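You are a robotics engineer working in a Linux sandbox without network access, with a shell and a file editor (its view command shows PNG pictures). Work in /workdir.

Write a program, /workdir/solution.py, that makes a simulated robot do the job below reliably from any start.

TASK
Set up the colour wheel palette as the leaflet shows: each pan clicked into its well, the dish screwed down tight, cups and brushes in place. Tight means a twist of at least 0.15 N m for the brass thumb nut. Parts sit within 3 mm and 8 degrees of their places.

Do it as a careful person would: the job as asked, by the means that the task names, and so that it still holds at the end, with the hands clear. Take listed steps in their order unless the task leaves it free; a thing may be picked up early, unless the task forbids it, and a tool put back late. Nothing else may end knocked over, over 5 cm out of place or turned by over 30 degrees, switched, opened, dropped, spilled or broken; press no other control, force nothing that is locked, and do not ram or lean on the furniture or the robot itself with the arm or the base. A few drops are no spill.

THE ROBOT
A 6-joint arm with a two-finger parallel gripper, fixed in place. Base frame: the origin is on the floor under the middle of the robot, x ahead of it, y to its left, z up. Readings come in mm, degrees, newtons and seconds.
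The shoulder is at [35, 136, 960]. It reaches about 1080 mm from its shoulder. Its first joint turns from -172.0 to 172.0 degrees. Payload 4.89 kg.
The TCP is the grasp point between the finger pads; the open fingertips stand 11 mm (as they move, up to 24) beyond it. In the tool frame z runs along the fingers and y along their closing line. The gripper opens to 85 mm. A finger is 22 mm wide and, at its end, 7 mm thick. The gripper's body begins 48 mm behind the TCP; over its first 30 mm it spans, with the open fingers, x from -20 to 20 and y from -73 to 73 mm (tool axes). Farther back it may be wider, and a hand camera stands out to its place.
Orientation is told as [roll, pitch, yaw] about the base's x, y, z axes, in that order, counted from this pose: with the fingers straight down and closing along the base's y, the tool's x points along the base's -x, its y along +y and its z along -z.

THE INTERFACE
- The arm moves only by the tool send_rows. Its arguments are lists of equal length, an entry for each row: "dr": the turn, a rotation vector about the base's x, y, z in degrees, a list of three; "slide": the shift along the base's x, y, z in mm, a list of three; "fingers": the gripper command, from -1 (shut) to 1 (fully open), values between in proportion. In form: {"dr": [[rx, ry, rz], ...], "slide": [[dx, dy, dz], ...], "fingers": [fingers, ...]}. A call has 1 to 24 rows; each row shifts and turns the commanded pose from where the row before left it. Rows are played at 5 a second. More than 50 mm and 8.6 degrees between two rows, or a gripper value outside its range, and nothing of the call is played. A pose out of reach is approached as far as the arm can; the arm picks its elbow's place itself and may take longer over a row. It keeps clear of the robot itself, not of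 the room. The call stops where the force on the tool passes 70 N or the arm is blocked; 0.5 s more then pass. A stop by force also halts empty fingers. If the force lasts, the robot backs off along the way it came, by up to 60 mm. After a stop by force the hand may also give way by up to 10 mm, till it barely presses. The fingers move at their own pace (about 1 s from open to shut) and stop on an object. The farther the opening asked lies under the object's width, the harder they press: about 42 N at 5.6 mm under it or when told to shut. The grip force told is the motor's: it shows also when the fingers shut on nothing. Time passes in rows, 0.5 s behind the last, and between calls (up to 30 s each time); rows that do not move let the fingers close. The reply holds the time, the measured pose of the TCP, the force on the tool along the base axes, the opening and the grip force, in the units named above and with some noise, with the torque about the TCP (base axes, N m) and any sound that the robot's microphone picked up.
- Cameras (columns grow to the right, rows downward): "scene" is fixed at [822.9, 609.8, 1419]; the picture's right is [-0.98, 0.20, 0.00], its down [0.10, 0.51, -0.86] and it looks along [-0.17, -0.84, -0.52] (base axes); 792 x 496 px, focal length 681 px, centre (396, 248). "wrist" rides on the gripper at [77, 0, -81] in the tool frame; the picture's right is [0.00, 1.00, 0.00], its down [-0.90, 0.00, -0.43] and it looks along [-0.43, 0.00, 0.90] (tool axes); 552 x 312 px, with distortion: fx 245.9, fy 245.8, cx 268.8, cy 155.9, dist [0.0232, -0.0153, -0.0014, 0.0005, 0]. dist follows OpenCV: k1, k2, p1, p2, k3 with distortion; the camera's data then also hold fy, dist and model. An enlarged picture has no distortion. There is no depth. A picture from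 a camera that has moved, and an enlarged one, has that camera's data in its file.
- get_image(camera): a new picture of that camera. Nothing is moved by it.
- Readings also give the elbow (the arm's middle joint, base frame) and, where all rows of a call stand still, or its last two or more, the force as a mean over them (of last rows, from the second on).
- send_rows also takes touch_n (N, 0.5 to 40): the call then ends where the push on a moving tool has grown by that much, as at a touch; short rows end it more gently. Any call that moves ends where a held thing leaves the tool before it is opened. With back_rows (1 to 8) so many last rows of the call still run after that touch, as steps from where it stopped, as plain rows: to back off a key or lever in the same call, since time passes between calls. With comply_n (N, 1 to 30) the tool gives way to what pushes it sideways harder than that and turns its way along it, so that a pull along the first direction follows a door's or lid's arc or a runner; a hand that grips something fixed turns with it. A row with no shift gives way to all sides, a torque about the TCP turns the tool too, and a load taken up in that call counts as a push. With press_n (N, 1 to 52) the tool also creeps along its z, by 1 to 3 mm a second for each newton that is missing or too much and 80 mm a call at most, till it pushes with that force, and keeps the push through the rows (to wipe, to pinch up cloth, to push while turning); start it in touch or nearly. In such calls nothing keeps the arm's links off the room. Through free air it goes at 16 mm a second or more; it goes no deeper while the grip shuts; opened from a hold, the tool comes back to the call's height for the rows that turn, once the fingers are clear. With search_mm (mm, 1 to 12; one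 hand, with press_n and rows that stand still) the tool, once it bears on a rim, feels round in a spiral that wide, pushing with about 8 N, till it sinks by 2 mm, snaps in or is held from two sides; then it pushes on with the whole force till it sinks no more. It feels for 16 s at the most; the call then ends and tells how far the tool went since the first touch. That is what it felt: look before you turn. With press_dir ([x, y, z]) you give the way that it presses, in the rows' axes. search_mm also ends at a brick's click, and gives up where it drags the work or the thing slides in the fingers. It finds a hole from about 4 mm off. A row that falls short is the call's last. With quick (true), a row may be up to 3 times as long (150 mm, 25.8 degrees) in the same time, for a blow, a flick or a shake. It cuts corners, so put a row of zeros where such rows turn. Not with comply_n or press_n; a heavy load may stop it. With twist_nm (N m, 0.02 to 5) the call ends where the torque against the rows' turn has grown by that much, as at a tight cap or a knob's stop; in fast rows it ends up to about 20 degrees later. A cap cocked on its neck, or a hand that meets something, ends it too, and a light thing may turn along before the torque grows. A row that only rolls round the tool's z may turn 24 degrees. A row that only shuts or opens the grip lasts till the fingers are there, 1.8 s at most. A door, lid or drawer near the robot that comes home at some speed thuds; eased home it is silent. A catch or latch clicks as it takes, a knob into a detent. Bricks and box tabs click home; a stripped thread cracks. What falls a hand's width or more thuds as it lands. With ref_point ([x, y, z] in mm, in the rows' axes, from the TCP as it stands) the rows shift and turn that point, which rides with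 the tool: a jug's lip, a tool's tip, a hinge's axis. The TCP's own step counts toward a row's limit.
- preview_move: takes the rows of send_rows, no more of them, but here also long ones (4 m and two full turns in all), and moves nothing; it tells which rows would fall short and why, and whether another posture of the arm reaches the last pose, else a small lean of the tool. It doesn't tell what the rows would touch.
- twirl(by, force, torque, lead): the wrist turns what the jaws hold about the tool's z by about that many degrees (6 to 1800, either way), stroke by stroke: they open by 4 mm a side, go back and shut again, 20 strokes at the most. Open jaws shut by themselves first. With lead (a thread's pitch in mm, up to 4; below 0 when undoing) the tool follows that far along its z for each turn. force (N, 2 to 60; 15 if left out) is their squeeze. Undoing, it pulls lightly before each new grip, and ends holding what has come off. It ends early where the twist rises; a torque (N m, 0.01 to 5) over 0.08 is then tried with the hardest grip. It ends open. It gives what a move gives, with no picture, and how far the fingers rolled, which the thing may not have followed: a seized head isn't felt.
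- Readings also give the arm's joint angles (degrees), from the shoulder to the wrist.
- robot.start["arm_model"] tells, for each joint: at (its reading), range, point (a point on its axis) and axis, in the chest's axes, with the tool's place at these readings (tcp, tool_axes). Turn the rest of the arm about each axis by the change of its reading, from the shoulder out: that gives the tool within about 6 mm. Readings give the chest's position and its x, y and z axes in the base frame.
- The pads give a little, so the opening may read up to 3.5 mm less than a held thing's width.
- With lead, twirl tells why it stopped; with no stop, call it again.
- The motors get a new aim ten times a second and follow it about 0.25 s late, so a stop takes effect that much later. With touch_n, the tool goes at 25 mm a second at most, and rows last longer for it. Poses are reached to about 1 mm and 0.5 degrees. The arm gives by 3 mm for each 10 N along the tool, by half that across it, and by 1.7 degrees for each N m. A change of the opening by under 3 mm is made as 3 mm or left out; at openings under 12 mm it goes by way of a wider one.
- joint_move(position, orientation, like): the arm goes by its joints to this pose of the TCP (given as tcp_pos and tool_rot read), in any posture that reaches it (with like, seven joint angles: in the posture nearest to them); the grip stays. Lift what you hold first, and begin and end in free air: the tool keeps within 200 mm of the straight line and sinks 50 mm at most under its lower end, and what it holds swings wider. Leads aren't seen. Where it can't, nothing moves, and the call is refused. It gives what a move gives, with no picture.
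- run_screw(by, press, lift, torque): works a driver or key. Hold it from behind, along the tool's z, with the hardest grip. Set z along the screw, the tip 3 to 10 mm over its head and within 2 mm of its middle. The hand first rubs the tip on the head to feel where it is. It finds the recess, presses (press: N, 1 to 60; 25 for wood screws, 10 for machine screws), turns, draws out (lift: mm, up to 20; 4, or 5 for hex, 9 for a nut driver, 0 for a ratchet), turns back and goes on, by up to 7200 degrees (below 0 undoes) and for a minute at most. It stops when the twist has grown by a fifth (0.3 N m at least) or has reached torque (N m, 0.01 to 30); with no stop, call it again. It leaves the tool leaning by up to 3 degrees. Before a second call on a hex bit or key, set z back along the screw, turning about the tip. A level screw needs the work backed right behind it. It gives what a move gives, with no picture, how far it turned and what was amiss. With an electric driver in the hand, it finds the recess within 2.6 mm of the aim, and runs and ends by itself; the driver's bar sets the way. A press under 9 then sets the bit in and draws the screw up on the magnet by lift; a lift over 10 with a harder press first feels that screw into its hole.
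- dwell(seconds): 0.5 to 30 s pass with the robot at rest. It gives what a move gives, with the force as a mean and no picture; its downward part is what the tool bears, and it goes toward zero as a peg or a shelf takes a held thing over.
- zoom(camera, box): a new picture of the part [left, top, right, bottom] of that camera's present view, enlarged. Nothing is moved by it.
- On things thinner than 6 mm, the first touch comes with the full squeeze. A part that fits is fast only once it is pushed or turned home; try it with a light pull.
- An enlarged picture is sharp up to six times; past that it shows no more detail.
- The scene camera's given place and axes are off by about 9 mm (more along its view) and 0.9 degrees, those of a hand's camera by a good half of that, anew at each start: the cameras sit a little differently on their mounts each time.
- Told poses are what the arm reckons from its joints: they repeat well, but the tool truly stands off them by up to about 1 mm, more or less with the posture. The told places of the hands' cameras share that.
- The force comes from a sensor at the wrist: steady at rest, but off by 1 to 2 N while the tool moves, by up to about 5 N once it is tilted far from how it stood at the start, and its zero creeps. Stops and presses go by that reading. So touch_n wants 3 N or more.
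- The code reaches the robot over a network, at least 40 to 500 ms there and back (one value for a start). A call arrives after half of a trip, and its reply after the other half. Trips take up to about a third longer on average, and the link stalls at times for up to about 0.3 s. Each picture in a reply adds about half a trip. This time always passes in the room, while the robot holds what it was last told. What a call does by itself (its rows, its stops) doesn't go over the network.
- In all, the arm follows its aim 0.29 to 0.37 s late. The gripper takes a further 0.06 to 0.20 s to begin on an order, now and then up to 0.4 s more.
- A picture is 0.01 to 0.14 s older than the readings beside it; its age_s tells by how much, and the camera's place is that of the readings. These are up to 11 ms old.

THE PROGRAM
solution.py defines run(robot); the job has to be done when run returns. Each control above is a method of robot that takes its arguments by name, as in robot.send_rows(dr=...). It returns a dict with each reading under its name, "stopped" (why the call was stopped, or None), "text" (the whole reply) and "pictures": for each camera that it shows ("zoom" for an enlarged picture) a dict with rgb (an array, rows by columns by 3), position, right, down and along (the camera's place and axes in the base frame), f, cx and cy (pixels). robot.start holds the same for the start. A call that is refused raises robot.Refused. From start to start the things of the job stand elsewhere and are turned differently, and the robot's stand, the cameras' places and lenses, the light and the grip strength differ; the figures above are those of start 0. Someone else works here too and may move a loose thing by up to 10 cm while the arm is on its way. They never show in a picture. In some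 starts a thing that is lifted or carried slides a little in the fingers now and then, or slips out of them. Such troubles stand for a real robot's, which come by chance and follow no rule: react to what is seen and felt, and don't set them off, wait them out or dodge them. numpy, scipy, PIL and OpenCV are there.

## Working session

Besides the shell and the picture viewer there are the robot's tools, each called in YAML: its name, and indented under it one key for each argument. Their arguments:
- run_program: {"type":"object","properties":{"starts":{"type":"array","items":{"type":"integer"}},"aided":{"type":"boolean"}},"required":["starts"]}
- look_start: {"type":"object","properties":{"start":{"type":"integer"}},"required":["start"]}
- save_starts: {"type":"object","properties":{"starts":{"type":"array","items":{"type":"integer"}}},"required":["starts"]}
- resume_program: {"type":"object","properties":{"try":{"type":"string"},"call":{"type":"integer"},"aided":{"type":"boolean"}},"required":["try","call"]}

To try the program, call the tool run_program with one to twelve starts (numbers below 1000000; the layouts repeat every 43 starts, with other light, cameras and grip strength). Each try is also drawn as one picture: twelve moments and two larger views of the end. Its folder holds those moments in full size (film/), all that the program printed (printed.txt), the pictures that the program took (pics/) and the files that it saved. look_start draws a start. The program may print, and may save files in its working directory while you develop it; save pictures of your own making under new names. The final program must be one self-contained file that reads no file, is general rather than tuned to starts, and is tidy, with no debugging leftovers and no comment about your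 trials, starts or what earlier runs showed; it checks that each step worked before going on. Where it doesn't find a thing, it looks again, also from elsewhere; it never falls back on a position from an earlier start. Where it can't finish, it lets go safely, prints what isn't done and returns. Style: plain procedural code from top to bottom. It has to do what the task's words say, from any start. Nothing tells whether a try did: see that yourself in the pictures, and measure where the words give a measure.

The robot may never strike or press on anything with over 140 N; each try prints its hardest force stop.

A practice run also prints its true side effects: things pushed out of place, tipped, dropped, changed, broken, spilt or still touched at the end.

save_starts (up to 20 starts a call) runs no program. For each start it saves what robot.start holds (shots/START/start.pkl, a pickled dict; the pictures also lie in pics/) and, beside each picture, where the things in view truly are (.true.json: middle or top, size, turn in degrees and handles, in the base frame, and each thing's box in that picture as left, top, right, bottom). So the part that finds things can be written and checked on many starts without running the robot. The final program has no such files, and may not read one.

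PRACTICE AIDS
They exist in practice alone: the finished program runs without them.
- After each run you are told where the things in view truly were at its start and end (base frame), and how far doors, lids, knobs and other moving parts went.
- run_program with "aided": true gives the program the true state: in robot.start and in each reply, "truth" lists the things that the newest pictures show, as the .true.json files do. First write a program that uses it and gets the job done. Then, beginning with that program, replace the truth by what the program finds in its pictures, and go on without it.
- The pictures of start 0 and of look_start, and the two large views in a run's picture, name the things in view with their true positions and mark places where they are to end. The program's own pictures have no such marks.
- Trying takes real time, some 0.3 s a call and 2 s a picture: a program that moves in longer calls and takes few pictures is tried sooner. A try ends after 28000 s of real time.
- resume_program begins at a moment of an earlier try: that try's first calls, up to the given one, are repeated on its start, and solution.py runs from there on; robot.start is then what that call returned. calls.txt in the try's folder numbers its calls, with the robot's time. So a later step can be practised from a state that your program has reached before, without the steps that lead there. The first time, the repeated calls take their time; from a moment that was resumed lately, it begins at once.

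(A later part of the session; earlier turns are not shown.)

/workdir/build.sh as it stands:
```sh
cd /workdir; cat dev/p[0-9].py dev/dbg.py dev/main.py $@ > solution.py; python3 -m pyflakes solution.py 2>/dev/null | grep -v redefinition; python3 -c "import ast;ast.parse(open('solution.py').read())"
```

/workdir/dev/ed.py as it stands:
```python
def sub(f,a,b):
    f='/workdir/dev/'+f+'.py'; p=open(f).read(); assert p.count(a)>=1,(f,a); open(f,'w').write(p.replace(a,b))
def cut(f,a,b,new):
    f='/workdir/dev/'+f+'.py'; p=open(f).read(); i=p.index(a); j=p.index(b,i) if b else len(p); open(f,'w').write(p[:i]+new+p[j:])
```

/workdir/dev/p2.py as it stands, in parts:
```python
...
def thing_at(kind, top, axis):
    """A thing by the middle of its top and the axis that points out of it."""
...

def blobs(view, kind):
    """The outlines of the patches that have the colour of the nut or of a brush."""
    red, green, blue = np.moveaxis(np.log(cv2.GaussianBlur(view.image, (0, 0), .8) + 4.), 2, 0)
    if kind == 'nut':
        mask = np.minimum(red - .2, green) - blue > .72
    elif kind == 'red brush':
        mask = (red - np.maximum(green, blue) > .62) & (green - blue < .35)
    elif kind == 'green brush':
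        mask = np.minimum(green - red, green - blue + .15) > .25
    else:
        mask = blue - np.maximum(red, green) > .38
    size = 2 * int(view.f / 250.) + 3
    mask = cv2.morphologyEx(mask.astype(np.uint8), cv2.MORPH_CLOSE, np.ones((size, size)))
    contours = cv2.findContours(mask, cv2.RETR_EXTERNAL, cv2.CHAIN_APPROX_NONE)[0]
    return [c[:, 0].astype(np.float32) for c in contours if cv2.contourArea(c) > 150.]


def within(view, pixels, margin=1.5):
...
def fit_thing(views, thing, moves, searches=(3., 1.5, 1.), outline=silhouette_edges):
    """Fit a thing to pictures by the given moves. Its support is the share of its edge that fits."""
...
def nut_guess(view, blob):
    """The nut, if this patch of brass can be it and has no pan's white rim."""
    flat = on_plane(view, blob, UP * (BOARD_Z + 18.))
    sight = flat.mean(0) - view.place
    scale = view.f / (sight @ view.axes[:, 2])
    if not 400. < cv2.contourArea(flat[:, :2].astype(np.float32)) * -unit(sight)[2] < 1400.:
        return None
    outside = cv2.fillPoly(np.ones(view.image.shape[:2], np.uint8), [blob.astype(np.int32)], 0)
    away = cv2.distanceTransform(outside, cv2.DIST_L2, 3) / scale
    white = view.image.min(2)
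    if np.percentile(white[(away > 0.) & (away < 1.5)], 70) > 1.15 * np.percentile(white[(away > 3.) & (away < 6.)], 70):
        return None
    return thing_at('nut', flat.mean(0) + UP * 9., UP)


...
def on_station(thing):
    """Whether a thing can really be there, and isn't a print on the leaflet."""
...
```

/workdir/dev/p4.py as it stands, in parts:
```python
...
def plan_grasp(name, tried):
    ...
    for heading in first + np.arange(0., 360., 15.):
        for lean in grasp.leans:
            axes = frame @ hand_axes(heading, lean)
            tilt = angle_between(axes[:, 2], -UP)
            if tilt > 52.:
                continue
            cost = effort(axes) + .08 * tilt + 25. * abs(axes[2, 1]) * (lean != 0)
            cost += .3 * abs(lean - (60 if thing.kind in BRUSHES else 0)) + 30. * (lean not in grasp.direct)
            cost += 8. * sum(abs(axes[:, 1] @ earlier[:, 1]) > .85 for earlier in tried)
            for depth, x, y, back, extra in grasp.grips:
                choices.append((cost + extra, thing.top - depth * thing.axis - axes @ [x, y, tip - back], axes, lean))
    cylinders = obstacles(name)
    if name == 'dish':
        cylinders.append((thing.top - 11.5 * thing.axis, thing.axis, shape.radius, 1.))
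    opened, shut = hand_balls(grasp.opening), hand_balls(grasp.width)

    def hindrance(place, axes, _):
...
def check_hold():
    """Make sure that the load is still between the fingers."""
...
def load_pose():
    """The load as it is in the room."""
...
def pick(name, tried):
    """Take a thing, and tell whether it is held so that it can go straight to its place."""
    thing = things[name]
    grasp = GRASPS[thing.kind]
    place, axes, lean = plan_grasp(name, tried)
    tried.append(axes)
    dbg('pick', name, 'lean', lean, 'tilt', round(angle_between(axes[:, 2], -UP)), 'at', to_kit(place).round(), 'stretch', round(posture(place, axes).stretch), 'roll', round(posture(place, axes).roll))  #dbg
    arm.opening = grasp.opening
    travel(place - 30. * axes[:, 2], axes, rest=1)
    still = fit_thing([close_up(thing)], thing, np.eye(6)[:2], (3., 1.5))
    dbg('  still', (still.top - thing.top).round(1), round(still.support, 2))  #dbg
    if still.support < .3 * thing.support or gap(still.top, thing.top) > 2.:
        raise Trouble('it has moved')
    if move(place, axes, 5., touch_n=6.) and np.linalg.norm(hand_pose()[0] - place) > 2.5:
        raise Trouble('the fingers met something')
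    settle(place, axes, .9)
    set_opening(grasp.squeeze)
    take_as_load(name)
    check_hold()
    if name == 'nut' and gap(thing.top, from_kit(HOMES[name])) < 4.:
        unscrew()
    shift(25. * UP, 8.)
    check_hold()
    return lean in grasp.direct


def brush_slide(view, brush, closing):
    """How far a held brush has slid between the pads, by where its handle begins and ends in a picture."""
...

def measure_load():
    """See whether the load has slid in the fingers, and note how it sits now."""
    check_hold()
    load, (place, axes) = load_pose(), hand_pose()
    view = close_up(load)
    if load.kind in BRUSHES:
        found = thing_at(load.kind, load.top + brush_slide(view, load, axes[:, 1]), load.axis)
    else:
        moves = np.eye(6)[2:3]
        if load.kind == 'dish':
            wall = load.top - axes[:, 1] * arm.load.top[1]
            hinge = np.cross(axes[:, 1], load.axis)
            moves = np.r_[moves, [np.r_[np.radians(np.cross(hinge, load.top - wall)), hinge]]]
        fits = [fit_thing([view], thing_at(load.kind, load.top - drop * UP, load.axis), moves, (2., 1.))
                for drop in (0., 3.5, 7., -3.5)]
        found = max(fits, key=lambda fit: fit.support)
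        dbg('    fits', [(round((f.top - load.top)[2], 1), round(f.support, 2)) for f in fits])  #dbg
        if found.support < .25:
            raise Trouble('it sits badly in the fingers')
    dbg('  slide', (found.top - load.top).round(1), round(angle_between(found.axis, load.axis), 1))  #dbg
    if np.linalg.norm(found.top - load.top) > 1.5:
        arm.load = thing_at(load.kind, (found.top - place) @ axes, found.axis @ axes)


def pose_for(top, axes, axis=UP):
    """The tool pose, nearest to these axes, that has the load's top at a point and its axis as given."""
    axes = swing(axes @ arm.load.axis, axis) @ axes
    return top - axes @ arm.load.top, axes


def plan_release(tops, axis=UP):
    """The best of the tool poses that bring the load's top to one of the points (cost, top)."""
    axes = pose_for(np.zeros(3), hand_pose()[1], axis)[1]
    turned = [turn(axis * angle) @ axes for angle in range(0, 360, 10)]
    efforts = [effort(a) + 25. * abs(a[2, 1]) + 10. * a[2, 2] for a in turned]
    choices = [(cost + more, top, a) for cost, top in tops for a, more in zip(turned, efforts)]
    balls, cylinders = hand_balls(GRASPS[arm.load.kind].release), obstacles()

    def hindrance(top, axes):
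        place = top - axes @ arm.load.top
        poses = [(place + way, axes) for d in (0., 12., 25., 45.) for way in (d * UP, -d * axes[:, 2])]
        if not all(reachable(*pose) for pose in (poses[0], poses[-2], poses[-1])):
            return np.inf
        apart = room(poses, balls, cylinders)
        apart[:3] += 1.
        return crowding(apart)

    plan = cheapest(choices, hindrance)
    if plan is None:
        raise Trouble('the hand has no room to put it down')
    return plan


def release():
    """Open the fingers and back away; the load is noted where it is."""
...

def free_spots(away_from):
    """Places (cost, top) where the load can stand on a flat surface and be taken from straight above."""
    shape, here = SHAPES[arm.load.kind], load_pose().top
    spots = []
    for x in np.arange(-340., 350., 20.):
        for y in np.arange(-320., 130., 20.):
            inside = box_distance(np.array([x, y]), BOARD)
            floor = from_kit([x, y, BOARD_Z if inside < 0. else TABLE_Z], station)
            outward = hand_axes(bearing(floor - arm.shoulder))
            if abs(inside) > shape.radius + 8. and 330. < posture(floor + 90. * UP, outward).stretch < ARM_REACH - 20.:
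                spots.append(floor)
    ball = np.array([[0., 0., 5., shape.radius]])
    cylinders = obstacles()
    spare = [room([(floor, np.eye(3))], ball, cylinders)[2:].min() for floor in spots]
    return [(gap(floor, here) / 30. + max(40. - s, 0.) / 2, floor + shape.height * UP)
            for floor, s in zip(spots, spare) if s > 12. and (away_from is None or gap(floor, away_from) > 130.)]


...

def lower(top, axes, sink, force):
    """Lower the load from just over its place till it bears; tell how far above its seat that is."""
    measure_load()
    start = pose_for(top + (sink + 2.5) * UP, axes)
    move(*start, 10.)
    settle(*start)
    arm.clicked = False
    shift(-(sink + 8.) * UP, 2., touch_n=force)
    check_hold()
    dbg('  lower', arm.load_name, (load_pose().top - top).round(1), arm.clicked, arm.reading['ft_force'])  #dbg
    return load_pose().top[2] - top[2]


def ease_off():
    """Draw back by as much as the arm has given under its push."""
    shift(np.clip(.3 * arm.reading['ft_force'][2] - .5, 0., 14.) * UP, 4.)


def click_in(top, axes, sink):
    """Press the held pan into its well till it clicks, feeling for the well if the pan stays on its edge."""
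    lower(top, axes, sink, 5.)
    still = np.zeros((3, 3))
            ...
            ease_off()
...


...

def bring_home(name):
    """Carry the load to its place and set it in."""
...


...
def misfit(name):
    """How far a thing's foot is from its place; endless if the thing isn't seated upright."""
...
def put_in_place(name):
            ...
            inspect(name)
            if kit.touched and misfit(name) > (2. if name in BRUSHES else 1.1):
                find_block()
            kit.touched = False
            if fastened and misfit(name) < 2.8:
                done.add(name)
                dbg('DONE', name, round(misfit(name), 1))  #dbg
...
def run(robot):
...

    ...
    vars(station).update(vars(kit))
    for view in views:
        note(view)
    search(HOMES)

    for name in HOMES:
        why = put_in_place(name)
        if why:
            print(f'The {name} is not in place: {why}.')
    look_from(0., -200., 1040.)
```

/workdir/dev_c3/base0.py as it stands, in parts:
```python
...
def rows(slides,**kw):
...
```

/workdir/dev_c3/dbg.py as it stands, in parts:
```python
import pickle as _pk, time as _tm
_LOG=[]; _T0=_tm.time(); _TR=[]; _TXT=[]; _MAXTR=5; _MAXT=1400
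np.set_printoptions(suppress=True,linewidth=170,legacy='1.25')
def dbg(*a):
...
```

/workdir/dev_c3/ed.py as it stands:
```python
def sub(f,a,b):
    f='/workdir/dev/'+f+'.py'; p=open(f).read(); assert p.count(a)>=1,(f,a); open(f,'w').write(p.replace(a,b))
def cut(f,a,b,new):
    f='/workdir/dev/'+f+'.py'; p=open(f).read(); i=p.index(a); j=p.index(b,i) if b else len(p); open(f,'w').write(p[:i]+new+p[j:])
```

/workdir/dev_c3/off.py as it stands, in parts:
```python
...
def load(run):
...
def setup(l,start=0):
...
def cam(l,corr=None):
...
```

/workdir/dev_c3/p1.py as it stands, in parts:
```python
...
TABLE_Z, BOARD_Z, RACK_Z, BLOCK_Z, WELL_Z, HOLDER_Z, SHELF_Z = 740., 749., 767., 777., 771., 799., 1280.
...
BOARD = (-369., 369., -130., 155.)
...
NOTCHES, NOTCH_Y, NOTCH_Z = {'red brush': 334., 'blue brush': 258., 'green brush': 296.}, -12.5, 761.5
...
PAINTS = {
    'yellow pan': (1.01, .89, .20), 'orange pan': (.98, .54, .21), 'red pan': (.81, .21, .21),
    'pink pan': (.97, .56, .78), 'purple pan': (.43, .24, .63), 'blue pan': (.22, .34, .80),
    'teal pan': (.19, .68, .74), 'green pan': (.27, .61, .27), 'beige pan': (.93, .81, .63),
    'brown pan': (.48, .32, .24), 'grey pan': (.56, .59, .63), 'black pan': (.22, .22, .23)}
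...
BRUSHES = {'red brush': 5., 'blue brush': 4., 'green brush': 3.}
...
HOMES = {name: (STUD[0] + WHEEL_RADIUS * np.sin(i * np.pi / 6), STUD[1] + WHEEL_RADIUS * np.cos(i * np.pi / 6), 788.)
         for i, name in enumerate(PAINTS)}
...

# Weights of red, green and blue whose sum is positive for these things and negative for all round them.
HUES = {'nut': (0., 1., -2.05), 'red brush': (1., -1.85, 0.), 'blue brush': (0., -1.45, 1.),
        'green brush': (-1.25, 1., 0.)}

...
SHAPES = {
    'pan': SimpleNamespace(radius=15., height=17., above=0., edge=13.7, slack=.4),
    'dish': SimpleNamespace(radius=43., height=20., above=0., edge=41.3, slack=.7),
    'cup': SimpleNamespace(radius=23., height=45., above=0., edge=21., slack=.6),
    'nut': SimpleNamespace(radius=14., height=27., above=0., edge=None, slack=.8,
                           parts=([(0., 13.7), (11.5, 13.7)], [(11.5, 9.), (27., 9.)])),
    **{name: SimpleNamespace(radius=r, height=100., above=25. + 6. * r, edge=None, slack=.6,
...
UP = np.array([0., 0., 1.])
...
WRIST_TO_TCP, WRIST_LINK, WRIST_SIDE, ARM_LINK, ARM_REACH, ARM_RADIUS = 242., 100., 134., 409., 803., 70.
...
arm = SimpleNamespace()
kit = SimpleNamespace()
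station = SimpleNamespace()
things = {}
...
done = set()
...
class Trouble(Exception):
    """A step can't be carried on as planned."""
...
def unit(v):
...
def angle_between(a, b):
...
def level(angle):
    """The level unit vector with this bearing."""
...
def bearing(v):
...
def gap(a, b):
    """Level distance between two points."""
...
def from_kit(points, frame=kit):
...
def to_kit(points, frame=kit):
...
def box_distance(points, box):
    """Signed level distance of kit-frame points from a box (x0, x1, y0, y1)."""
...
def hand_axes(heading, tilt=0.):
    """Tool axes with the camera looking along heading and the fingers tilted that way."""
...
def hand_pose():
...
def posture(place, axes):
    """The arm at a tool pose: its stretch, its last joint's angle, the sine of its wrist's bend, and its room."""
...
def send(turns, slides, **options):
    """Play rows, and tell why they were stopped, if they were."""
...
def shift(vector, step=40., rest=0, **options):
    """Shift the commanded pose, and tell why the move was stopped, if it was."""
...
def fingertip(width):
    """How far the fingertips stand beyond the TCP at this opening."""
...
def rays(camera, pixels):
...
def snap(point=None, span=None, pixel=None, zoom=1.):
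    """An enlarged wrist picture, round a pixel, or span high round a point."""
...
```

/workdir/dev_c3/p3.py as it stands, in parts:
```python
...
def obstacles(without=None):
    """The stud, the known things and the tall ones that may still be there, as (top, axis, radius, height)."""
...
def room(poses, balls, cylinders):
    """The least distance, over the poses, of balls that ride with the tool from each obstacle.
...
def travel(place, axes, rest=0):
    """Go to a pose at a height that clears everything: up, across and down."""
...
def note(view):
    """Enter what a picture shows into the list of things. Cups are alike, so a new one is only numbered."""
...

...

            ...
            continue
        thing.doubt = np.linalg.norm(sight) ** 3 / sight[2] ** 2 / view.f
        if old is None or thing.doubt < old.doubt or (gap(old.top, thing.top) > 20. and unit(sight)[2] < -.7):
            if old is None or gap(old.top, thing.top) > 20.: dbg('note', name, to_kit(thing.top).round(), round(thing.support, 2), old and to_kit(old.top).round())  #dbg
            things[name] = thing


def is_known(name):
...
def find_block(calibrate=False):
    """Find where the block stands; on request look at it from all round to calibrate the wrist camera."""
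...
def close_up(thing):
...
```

View /workdir/tmp/a.png

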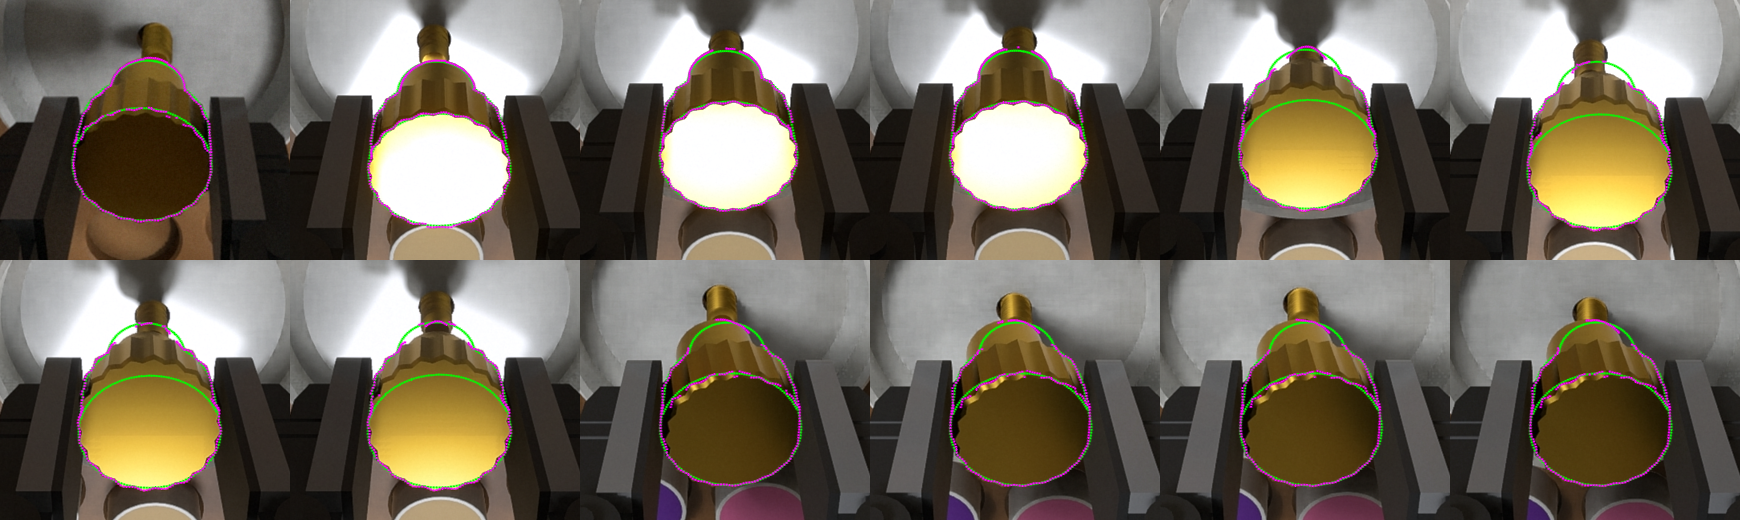

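```bash
cd /workdir && cat > tmp/e.py <<'EOF'
exec(open('dev/ed.py').read())
sub('p1',"[(0., 13.7), (11.5, 13.7)]","[(0., 13.5), (11.5, 13.6)]")
sub('p1',"""# Weights of red, green and blue whose sum is positive for these things and negative for all round them.
HUES = {'nut': (0., 1., -2.05), 'red brush': (1., -1.85, 0.), 'blue brush': (0., -1.45, 1.),
        'green brush': (-1.25, 1., 0.)}""","""# Weights of red, green and blue whose sum is positive for a brush's handle and negative for all round it.
HUES = {'red brush': (1., -1.85, 0.), 'blue brush': (0., -1.45, 1.), 'green brush': (-1.25, 1., 0.)}""")
cut('p4','def measure_load','def pose_for','''def measure_load():
    """See whether the load has slid or tipped in the fingers, and note how it sits now."""
    check_hold()
    load, (place, axes) = load_pose(), hand_pose()
    view = close_up(load)
    if load.kind in BRUSHES:
        found = thing_at(load.kind, load.top + brush_slide(view, load, axes[:, 1]), load.axis)
    else:
        lever = load.top - place - axes[:, 2] * (fingertip(arm.reading['width']) - 5.)
        hinges = {'dish': [np.cross(axes[:, 1], load.axis)], 'nut': axes.T[:2]}.get(load.kind, [])
        moves = np.array([np.eye(6)[2]] + [np.r_[np.radians(np.cross(hinge, lever)), hinge] for hinge in hinges])
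        fits = [fit_thing([view], thing_at(load.kind, load.top - drop * UP, load.axis), moves, (2., 1.))
                for drop in (0., 3.5, 7., -3.5)]
        found = max(fits, key=lambda fit: fit.support)
        dbg('    fits', [(round((f.top - load.top)[2], 1), round(f.support, 2)) for f in fits])  #dbg
    tipped = angle_between(found.axis, load.axis)
    dbg('  slide', (found.top - load.top).round(1), round(tipped, 1), round(found.support, 2))  #dbg
    if load.kind not in BRUSHES and found.support < .25:
        raise Trouble('it sits badly in the fingers')
    if np.linalg.norm(found.top - load.top) > 1.5 or tipped > 4.:
        arm.load = thing_at(load.kind, (found.top - place) @ axes, found.axis @ axes)
    if load.kind == 'nut' and tipped > 4.:
        raise Trouble('it has tipped in the fingers')


''')
cut('p4','def free_spots','def lower','''def free_spots(height, away_from):
    """Places (cost, top), so high over a flat surface, where the load can rest and be taken from above."""
    shape, here = SHAPES[arm.load.kind], load_pose().top
    spots = []
    for x in np.arange(-340., 350., 20.):
        for y in np.arange(-320., 130., 20.):
            inside = box_distance(np.array([x, y]), BOARD)
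            floor = from_kit([x, y, BOARD_Z if inside < 0. else TABLE_Z], station)
            outward = hand_axes(bearing(floor - arm.shoulder))
            if abs(inside) > shape.radius + 14. and 330. < posture(floor + 90. * UP, outward).stretch < ARM_REACH - 20.:
                spots.append(floor)
    ball = np.array([[0., 0., 5., shape.radius]])
    cylinders = obstacles()
    spare = [room([(floor, np.eye(3))], ball, cylinders)[2:].min() for floor in spots]
    return [(gap(floor, here) / 30. + max(60. - s, 0.) / 3, floor + height * UP)
            for floor, s in zip(spots, spare) if s > 12. and (away_from is None or gap(floor, away_from) > 130.)]


def resting_place(away_from):
    """Where and how to put the load down: upright if the hand can do that, or else lying with its top to the arm."""
    name, shape = arm.load_name, SHAPES[arm.load.kind]
    if name in BRUSHES:
        notch = from_kit([NOTCHES[name], NOTCH_Y, NOTCH_Z + shape.radius], station)
        return plan_release([(0., notch)], level(station.yaw + 90.))
    if angle_between(arm.load.axis, -UP) < 56.:
        return plan_release(free_spots(shape.height, away_from))
    back = unit((arm.shoulder - load_pose().top) * [1., 1., 0.])
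    rise = .33 * (name == 'nut')
    return plan_release(free_spots(shape.radius + 11. * rise, away_from), unit(back + rise * UP))


def set_aside(away_from=None):
    """Put the load down on a free spot, or a brush into its notch, to be taken anew."""
    place, axes = resting_place(away_from)
    if arm.load.kind not in BRUSHES:
        travel(place + 65. * UP, axes, rest=2)
        note(snap())
        place, axes = resting_place(away_from)
    dbg('aside', arm.load_name, to_kit(place).round(), 'tilt', round(angle_between(axes[:, 2], -UP)))  #dbg
    travel(place + 14. * UP, axes, rest=1)
    shift(-24. * UP, 2., touch_n=4.)
    check_hold()
    release()


''')
sub('p4',"""        raise Trouble('the hand has no room to put it down')
    return plan""","""        raise Trouble('the hand has no room to put it down')
    top, axes = plan
    return top - axes @ arm.load.top, axes""")
cut('p4','def click_in','def bring_home','''def press(**options):
    """Push the load down where it is, and ease off."""
    send(np.zeros((3, 3)), np.zeros((3, 3)), press_dir=[0., 0., -1.], **options)
    dbg('  press', options, to_kit(load_pose().top).round(1), arm.clicked, arm.reading['ft_force'])  #dbg
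    shift(np.clip(.3 * arm.reading['ft_force'][2] - .5, 0., 14.) * UP, 4., rest=1)
    check_hold()


def click_in(top, axes, sink):
    """Press the held pan into its well till it clicks, feeling for the well if the pan stays on its edge."""
    if lower(top, axes, sink, 5.) < sink / 2 and not arm.clicked:
        press(press_n=24.)
    if not arm.clicked:
        press(press_n=24., search_mm=3.)
    if not arm.clicked:
        press(press_n=40.)
    if not arm.clicked and not shift(12. * UP, 1.5, touch_n=4.):
        raise Trouble('it doesn\\'t click in')


def feel_in(top, axes, sink):
    """Set the load into its place. Where it lands on the edge, feel for the hole or try a little aside."""
    kind = arm.load.kind
    ahead = unit(np.cross(axes[:, 1], UP))
    for a, b in ((0, 0), (1, 0), (-1, 0), (0, 1), (0, -1), (2, 0), (-2, 0)):
        nudge = (a * ahead + b * np.cross(UP, ahead)) * (2.5 if kind in BRUSHES else 1.5)
        left = lower(top + nudge, axes, sink, 7. if kind in BRUSHES else 4.)
        if kind == 'nut' and left > sink / 2:
            press(press_n=8., search_mm=3.)
            left = load_pose().top[2] - top[2]
        if -3.5 < left < sink / 2:
            return
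        shift((sink + 9. - left) * UP, 8., rest=1)
        if left < 0.:
            break
    raise Trouble('it doesn\\'t go in')


''')
cut('p4','def ease_off','def press','')
sub('p4',"""            if kit.touched and misfit(name) > (2. if name in BRUSHES else 1.1):
                find_block()
            kit.touched = False
            if fastened and misfit(name) < 2.8:
                done.add(name)""","""            if kit.touched and misfit(name) > 2.:
                find_block()
            kit.touched = False
            if fastened and misfit(name) < 2.8:
                if name in PAINTS:
                    kit.origin = kit.origin + .5 * (things[name].top - from_kit(HOMES[name])) * [1., 1., 0.]
                done.add(name)""")
sub('p4',"""    for name in HOMES:
        why""","""    for name in HOMES:
        if name == 'dish':
            find_block()
        why""")
sub('p4',"gap(still.top, thing.top) > 2.:","gap(still.top, thing.top) > 2.5:")
sub('p4',"""            cost += 8. * sum(abs(axes[:, 1] @ earlier[:, 1]) > .85 for earlier in tried)""",
"""            cost += 8. * any(abs(axes[:, 1] @ earlier[:, 1]) > .85 for earlier in tried[-2:])""")
sub('p3',"""    for view in views:
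        note""","") if False else None
EOF
python3 tmp/e.py && sh build.sh && sed -i 's/_MAXTR=5; _MAXT=1400/_MAXTR=7; _MAXT=1500/' dev/dbg.py && sh build.sh && python3 tmp/n2.py >/dev/null; python3 tmp/vl.py 014_start14 3 1 200 201 202 207 208 211 222 -1 199
```

```text
223 [200, 201, 202, 207, 208, 211, 222, 222, 199]
```

View /workdir/tmp/a.png

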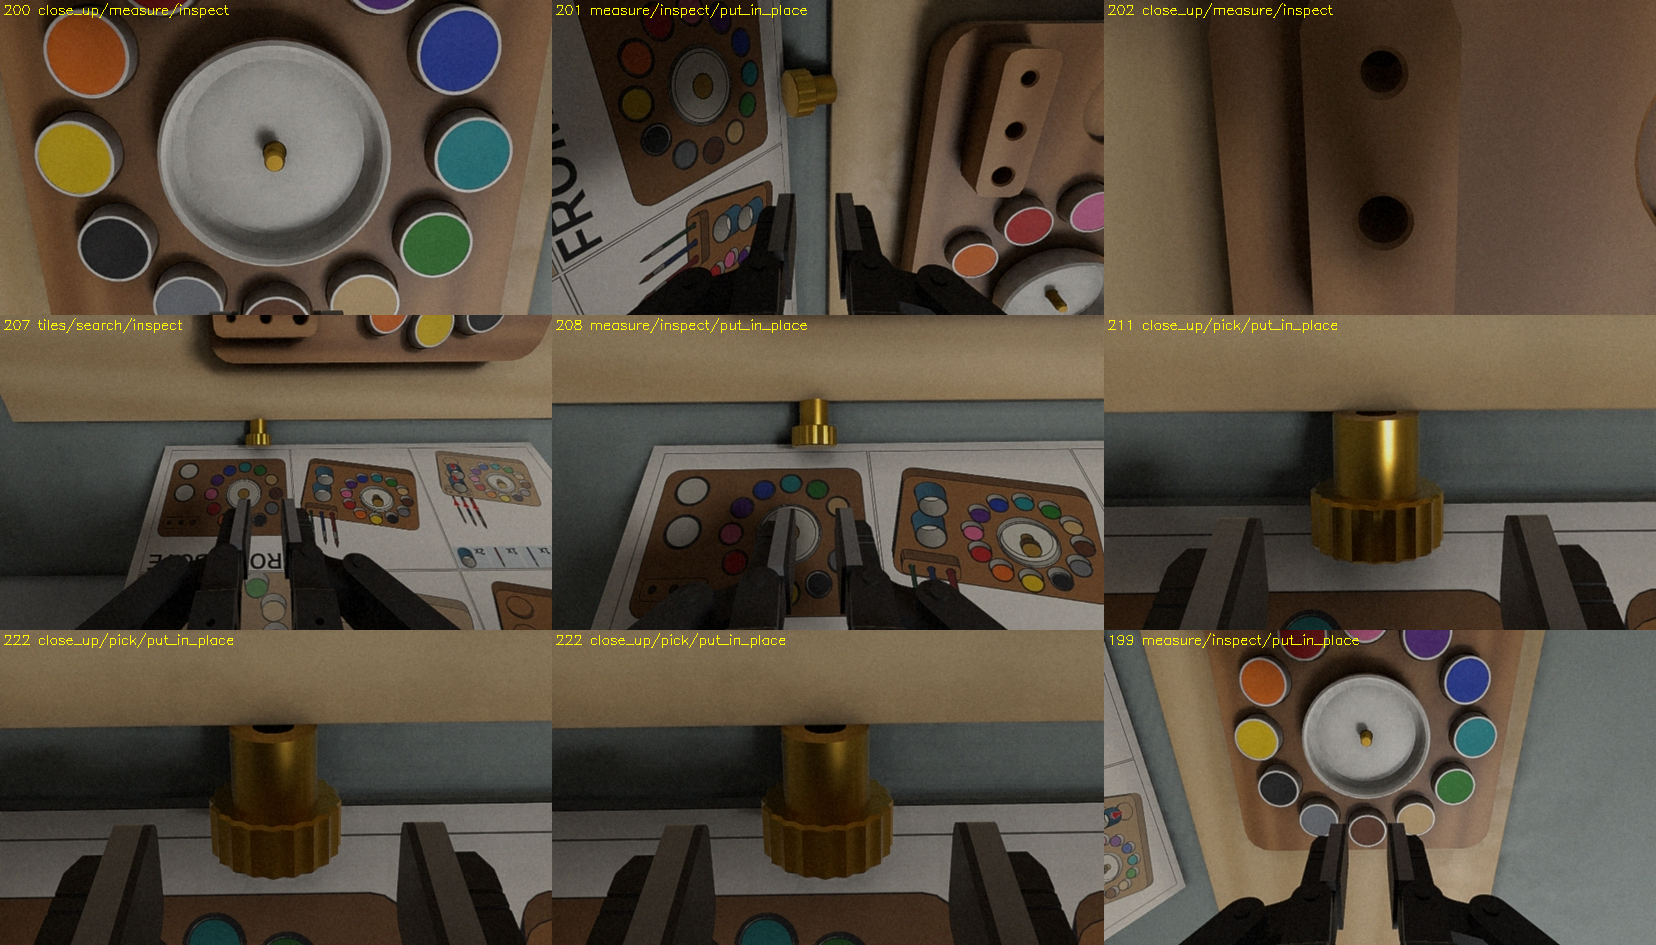

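```bash
cd /workdir && cat > tmp/n3.py <<'EOF'
exec(open('/workdir/dev/off.py').read())
import os,collections
ims=[]
for run in sorted(os.listdir('runs')):
    if not os.path.exists(f'runs/{run}/log.pkl') or run<'011': continue
    L=load(run); rows=[]
    for k,l in enumerate(L):
        if 'close_up' in l['tag'] or l['kit'][0] is None: continue
        if k<25: l=dict(l,corr=L[min(30,len(L)-1)]['corr'],kit=L[min(30,len(L)-1)]['kit'])
        setup(l); station.origin,station.yaw=l['kit']; arm.gains=np.ones(3); v=cam(l)
        red,green,blue=np.moveaxis(np.log(cv2.GaussianBlur(v.image,(0,0),.8)+4.),2,0); h=np.minimum(red-.2,green)-blue
        for b in blobs(v,'nut'):
            if within(v,b).all() and rays(v,b)[:,2].max()<-.3:
                t=nut_guess(v,b)
                if t and on_station(t):
                    m=cv2.fillPoly(np.zeros(h.shape,np.uint8),[b.astype(np.int32)],1)>0
                    rows.append((tuple((to_kit(t.top)[:2]/15).round()*15),round(float(np.percentile(h[m],75)),2)))
    d=collections.defaultdict(list)
    for p,x in rows: d[p].append(x)
    print(run,{(int(p[0]),int(p[1])):(len(x),min(x),max(x)) for p,x in d.items()})
EOF
python3 tmp/n3.py
```

```text
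011_start12 {(-90, 150): (6, 1.34, 1.55), (-75, 150): (1, 1.58, 1.58)}
011_start14 {(105, 150): (1, 1.45, 1.45)}
011_start15 {(180, 135): (5, 1.35, 1.54)}
011_start2 {(75, 135): (10, 1.37, 1.59)}
011_start22 {(180, 135): (3, 1.46, 1.71), (195, 135): (2, 1.45, 1.56)}
011_start23 {(135, 165): (4, 1.41, 1.54)}
011_start24 {(210, 45): (5, 1.23, 1.68), (75, 75): (1, 0.78, 0.78), (135, 60): (1, 0.76, 0.76)}
011_start25 {(-60, 165): (6, 1.29, 1.37), (-60, 150): (2, 1.47, 1.58)}
011_start29 {(30, 150): (7, 1.46, 1.68), (-240, -135): (1, 1.0, 1.0)}
011_start4 {(75, 135): (9, 1.36, 1.58)}
012_start7 {(180, 105): (2, 1.47, 1.48), (195, 120): (19, 1.16, 1.71), (-195, 0): (2, 0.84, 0.84), (-15, 75): (2, 0.84, 0.97), (0, 90): (1, 1.22, 1.22), (-30, 90): (1, 1.98, 1.98), (15, 75): (3, 1.21, 1.34), (0, 75): (1, 1.02, 1.02)}
013_start7 {(180, 105): (2, 1.44, 1.5), (195, 120): (8, 1.03, 1.5), (0, 75): (9, 0.87, 1.21), (-15, 75): (2, 0.83, 0.86), (-45, 15): (8, 1.25, 1.32), (-60, 15): (1, 1.17, 1.17), (-45, -15): (2, 0.94, 0.95), (-45, -30): (1, 0.99, 0.99), (0, 60): (1, 0.84, 0.84), (-45, 0): (1, 1.3, 1.3)}
014_start14 {(90, 150): (1, 1.41, 1.41), (105, 150): (1, 1.38, 1.38), (90, 165): (1, 1.42, 1.42), (0, 75): (7, 0.85, 1.15), (0, 90): (1, 1.22, 1.22), (-45, 90): (2, 1.97, 2.02), (-30, 90): (2, 2.07, 2.09), (15, 75): (1, 1.25, 1.25), (105, 180): (2, 1.27, 1.3), (90, 75): (1, 0.8, 0.8), (105, 165): (4, 1.26, 1.31)}
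014_start2 {(60, 150): (5, 1.22, 1.46), (-195, -120): (1, 1.01, 1.01), (75, 150): (2, 1.54, 1.56), (75, 135): (13, 0.99, 1.55), (-180, -105): (1, 1.65, 1.65), (0, 75): (6, 0.82, 1.19), (-15, 75): (3, 0.82, 1.0), (-75, -180): (1, 0.99, 0.99), (-45, -165): (1, 1.25, 1.25), (-45, 15): (8, 1.21, 1.27), (-75, 30): (1, 1.26, 1.26)}
```

```bash
cd /workdir && cat > tmp/e.py <<'EOF'
exec(open('dev/ed.py').read())
cut('p2','def blobs','    elif kind ==','''def brassiness(image):
    """Over 1 for brass, and under 0.85 for wood."""
    red, green, blue = np.moveaxis(np.log(image + 4.), -1, 0)
    return np.minimum(red - .2, green) - blue


def blobs(view, kind):
    """The outlines of the patches that have the colour of the nut or of a brush."""
    image = cv2.GaussianBlur(view.image, (0, 0), .8)
    red, green, blue = np.moveaxis(np.log(image + 4.), 2, 0)
    if kind == 'nut':
        mask = brassiness(image) > .72
''')
sub('p2',"""    away = cv2.distanceTransform(outside""","""    if np.percentile(brassiness(view.image[outside == 0]), 75) < .92:
        return None
    away = cv2.distanceTransform(outside""")
sub('p3',"""        thing.doubt = np.linalg.norm(sight) ** 3 / sight[2] ** 2 / view.f
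        if old is None or thing.doubt < old.doubt or (gap(old.top, thing.top) > 20. and unit(sight)[2] < -.7):
""","""        thing.doubt = np.linalg.norm(sight) ** 3 / sight[2] ** 2 / view.f
        moved = old is not None and gap(old.top, thing.top) > 20.
        if moved and any(n == name and gap(old.top, t.top) < 20. for n, t in seen):
            continue
        if old is None or thing.doubt < old.doubt or (moved and unit(sight)[2] < -.7):
""")
EOF
python3 tmp/e.py && sh build.sh
```

```text
(no output)
```

run_program:
  starts: [14,2,15,23]

```text
start 14: the program ran to its end; ended at 519 s after 416 calls; force stops 0; side effects: none; picture: runs/015_start14/film.png
truly, at the start (base frame, mm): palette block middle [661.0, -393.0, 774.0], turned -135.0 degrees; mixing dish middle [542.0, -733.0, 759.0], turned -8.0 degrees; water cup middle [430.0, -381.0, 762.0], turned -35.0 degrees; water cup middle [537.0, -537.0, 771.0], turned -78.0 degrees; short red brush middle [400.0, -604.0, 767.0], turned -135.0 degrees; short blue brush middle [451.0, -548.0, 766.0], turned -135.0 degrees; short green brush middle [422.0, -572.0, 764.0], turned -135.0 degrees; round yellow pan middle [750.0, -106.0, 754.0], turned -50.0 degrees; round orange pan middle [688.0, -18.0, 748.0], turned 70.0 degrees; round red pan middle [916.0, -223.0, 757.0], turned -20.0 degrees; round pink pan middle [1034.0, -245.0, 757.0], turned 5.0 degrees; round purple pan middle [857.0, -413.0, 757.0], turned 176.0 degrees; round blue pan middle [840.0, -95.0, 757.0], turned -136.0 degrees; round teal pan middle [878.0, -340.0, 757.0], turned -103.0 degrees; round green pan middle [865.0, -248.0, 757.0], turned -86.0 degrees; round beige pan middle [902.0, -141.0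, 757.0], turned -55.0 degrees
truly, at the end (base frame, mm): palette block middle [658.0, -393.0, 774.0], turned -134.0 degrees; mixing dish middle [685.0, -364.0, 787.0], turned 4.0 degrees; water cup middle [430.0, -381.0, 762.0], turned -35.0 degrees; water cup middle [535.0, -537.0, 771.0], turned -78.0 degrees; short red brush middle [398.0, -604.0, 767.0], turned -135.0 degrees; short blue brush middle [450.0, -548.0, 766.0], turned -135.0 degrees; short green brush middle [421.0, -573.0, 764.0], turned -135.0 degrees; round yellow pan middle [740.0, -417.0, 780.0], turned -50.0 degrees; round orange pan middle [706.0, -437.0, 780.0], turned 121.0 degrees; round red pan middle [667.0, -438.0, 780.0], turned -19.0 degrees; round pink pan middle [632.0, -418.0, 780.0], turned -3.0 degrees; round purple pan middle [612.0, -384.0, 780.0], turned 117.0 degrees; round blue pan middle [612.0, -345.0, 780.0], turned -135.0 degrees; round teal pan middle [631.0, -311.0, 780.0], turned -112.0 degrees; round green pan middle [665.0, -291.0, 780.0], turned -116.0 degrees; round beige pan middle [705.0, -290.0, 780.0], turned -85.0 degrees
Traceback (most recent call last):
  File "solution.py", line 1460, in put_in_place
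    if not pick(name, tried):
           ~~~~^^^^^^^^^^^^^
  File "solution.py", line 1174, in pick
    place, axes, lean = plan_grasp(name, tried)
                        ~~~~~~~~~~^^^^^^^^^^^^^
  File "solution.py", line 1133, in plan_grasp
    raise Hemmed('the hand has no way to it')
<run_path>.Hemmed: the hand has no way to it

During handling of the above exception, another exception occurred:

Traceback (most recent call last):
  File "solution.py", line 1524, in run
    try: _run(robot)
         ~~~~^^^^^^^
  File "solution.py", line 1504, in run
    why = put_in_place(name)
  File "solution.py", line 1469, in put_in_place
    dbg('TROUBLE', name, trouble)  #dbg
    ~~~^^^^^^^^^^^^^^^^^^^^^^^^^^
  File "solution.py", line 1514, in dbg
    if len(_TR)>=_MAXTR or arm.reading['t']>_MAXT: raise RuntimeError('debug abort')
                                                   ^^^^^^^^^^^^^^^^^^^^^^^^^^^^^^^^^
RuntimeError: debug abort
real 368 pics 187

 SUMMARY done 13 ['nut', 'rear cup', 'front cup', 'red brush', 'blue brush', 'green brush'] troubles ['169 nut: the hand has no way to it', '172 nut: the hand has no way to it', '175 nut: the hand has no way to it', '178 nut: the hand has no way to it', '181 nut: the hand has no way to it', '184 nut: the hand has no way to it', '187 nut: the hand has no way to it']

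start 2: the program ran to its end; ended at 877 s after 525 calls; force stops 0; side effects: none; picture: runs/015_start2/film.png
truly, at the start (base frame, mm): palette block middle [696.0, -357.0, 774.0], turned -135.0 degrees; mixing dish middle [546.0, -705.0, 759.0], turned 7.0 degrees; water cup middle [476.0, -362.0, 767.0], turned -25.0 degrees; water cup middle [562.0, -499.0, 771.0], turned -135.0 degrees; short red brush middle [435.0, -568.0, 767.0], turned -135.0 degrees; short blue brush middle [487.0, -512.0, 766.0], turned -135.0 degrees; short green brush middle [458.0, -537.0, 764.0], turned -135.0 degrees; round yellow pan middle [751.0, -149.0, 757.0], turned -12.0 degrees; round orange pan middle [705.0, -54.0, 748.0], turned -48.0 degrees; round red pan middle [1003.0, -291.0, 754.0], turned -117.0 degrees; round pink pan middle [958.0, -166.0, 757.0], turned -16.0 degrees; round purple pan middle [892.0, -359.0, 757.0], turned -109.0 degrees; round blue pan middle [788.0, -106.0, 757.0], turned 14.0 degrees; round teal pan middle [819.0, -209.0, 757.0], turned -135.0 degrees; round green pan middle [850.0, -60.0, 757.0], turned 150.0 degrees; round beige pan middle [566.0, -193.0, 748.0], turned 3.0 degrees
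truly, at the end (base frame, mm): palette block middle [695.0, -358.0, 774.0], turned -135.0 degrees; mixing dish middle [724.0, -329.0, 787.0], turned -2.0 degrees; water cup middle [578.0, -382.0, 793.0], turned -26.0 degrees; water cup middle [622.0, -426.0, 793.0], turned -135.0 degrees; short red brush middle [697.0, -455.0, 854.0], turned -155.0 degrees; short blue brush middle [678.0, -474.0, 851.0], turned -48.0 degrees; short green brush middle [662.0, -493.0, 848.0], turned -45.0 degrees; round yellow pan middle [777.0, -383.0, 780.0], turned -13.0 degrees; round orange pan middle [743.0, -403.0, 780.0], turned 3.0 degrees; round red pan middle [704.0, -403.0, 780.0], turned -43.0 degrees; round pink pan middle [670.0, -383.0, 780.0], turned -46.0 degrees; round purple pan middle [650.0, -349.0, 780.0], turned -158.0 degrees; round blue pan middle [650.0, -310.0, 780.0], turned 4.0 degrees; round teal pan middle [670.0, -276.0, 780.0], turned -165.0 degrees; round green pan middle [704.0, -256.0, 780.0], turned 120.0 degrees; round beige pan middle [743.0, -256.0, 780.0], turned -26.0 degrees
real 548 pics 211

 SUMMARY done 19 [] troubles []

start 15: the program ran to its end; ended at 978 s after 549 calls; force stops 0; side effects: none; picture: runs/015_start15/film.png
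truly, at the start (base frame, mm): palette block middle [645.0, 190.0, 774.0], turned -90.0 degrees; mixing dish middle [779.0, -128.0, 759.0], turned -31.0 degrees; water cup middle [570.0, -5.0, 771.0], turned -90.0 degrees; water cup middle [636.0, -27.0, 771.0], turned -179.0 degrees; short red brush middle [610.0, -144.0, 767.0], turned -90.0 degrees; short blue brush middle [607.0, -68.0, 766.0], turned -90.0 degrees; short green brush middle [604.0, -106.0, 764.0], turned -90.0 degrees; round yellow pan middle [391.0, 238.0, 748.0], turned 119.0 degrees; round orange pan middle [522.0, 514.0, 757.0], turned -1.0 degrees; round red pan middle [750.0, 567.0, 755.0], turned 102.0 degrees; round pink pan middle [638.0, 566.0, 755.0], turned 79.0 degrees; round purple pan middle [781.0, 310.0, 757.0], turned -72.0 degrees; round blue pan middle [657.0, 420.0, 757.0], turned 95.0 degrees; round teal pan middle [706.0, 379.0, 757.0], turned 100.0 degrees; round green pan middle [504.0, 388.0, 753.0], turned 7.0 degrees; round beige pan middle [413.0, 395.0, 748.0], turned -168.0 degrees
truly, at the end (base frame, mm): palette block middle [645.0, 193.0, 774.0], turned -90.0 degrees; mixing dish middle [646.0, 232.0, 787.0], turned -42.0 degrees; water cup middle [579.0, 93.0, 793.0], turned -90.0 degrees; water cup middle [641.0, 93.0, 793.0], turned 179.0 degrees; short red brush middle [716.0, 125.0, 854.0], turned -109.0 degrees; short blue brush middle [715.0, 99.0, 851.0], turned 0.0 degrees; short green brush middle [716.0, 73.0, 848.0], turned 0.0 degrees; round yellow pan middle [721.0, 233.0, 780.0], turned 120.0 degrees; round orange pan middle [711.0, 195.0, 780.0], turned 50.0 degrees; round red pan middle [683.0, 167.0, 780.0], turned 78.0 degrees; round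 pink pan middle [645.0, 157.0, 780.0], turned 21.0 degrees; round purple pan middle [607.0, 167.0, 780.0], turned -112.0 degrees; round blue pan middle [580.0, 195.0, 780.0], turned 81.0 degrees; round teal pan middle [569.0, 233.0, 780.0], turned 59.0 degrees; round green pan middle [579.0, 271.0, 780.0], turned 29.0 degrees; round beige pan middle [607.0, 298.0, 780.0], turned -167.0 degrees
real 619 pics 231

 SUMMARY done 19 [] troubles ['177 rear cup: it is not in the fingers']

start 23: the program ran to its end; ended at 980 s after 618 calls; force stops 0; side effects: none; picture: runs/015_start23/film.png
truly, at the start (base frame, mm): palette block middle [595.0, 290.0, 774.0], turned -90.0 degrees; mixing dish middle [757.0, -21.0, 759.0], turned 142.0 degrees; water cup middle [520.0, 95.0, 771.0], turned -90.0 degrees; water cup middle [602.0, 80.0, 771.0], turned 9.0 degrees; short red brush middle [559.0, -44.0, 767.0], turned -90.0 degrees; short blue brush middle [556.0, 32.0, 766.0], turned -90.0 degrees; short green brush middle [553.0, -6.0, 764.0], turned -90.0 degrees; round yellow pan middle [418.0, 287.0, 748.0], turned 8.0 degrees; round orange pan middle [457.0, 419.0, 754.0], turned -99.0 degrees; round red pan middle [765.0, 653.0, 754.0], turned 31.0 degrees; round pink pan middle [742.0, 596.0, 757.0], turned -116.0 degrees; round purple pan middle [701.0, 481.0, 757.0], turned -90.0 degrees; round blue pan middle [641.0, 601.0, 757.0], turned 179.0 degrees; round teal pan middle [751.0, 419.0, 757.0], turned 156.0 degrees; round green pan middle [455.0, 548.0, 754.0], turned 83.0 degrees; round beige pan middle [553.0, 651.0, 757.0], turned -169.0 degrees
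truly, at the end (base frame, mm): palette block middle [594.0, 290.0, 774.0], turned -90.0 degrees; mixing dish middle [595.0, 331.0, 787.0], turned 144.0 degrees; water cup middle [529.0, 190.0, 793.0], turned -84.0 degrees; water cup middle [590.0, 190.0, 793.0], turned 9.0 degrees; short red brush middle [668.0, 221.0, 855.0], turned -109.0 degrees; short blue brush middle [664.0, 199.0, 852.0], turned -8.0 degrees; short green brush middle [668.0, 170.0, 848.0], turned -13.0 degrees; round yellow pan middle [670.0, 330.0, 780.0], turned 8.0 degrees; round orange pan middle [660.0, 292.0, 780.0], turned -48.0 degrees; round red pan middle [633.0, 264.0, 780.0], turned 88.0 degrees; round pink pan middle [595.0, 254.0, 780.0], turned -116.0 degrees; round purple pan middle [557.0, 264.0, 780.0], turned -89.0 degrees; round blue pan middle [529.0, 291.0, 780.0], turned 159.0 degrees; round teal pan middle [518.0, 329.0, 780.0], turned 136.0 degrees; round green pan middle [528.0, 367.0, 780.0], turned 31.0 degrees; round beige pan middle [556.0, 395.0, 780.0], turned 121.0 degrees
real 635 pics 241

 SUMMARY done 19 [] troubles ["154 dish: it doesn't go in", '164 dish: it is not in the fingers', '187 front cup: it is not in the fingers', '190 front cup: it is not in the fingers', "227 green brush: it doesn't go in"]
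```

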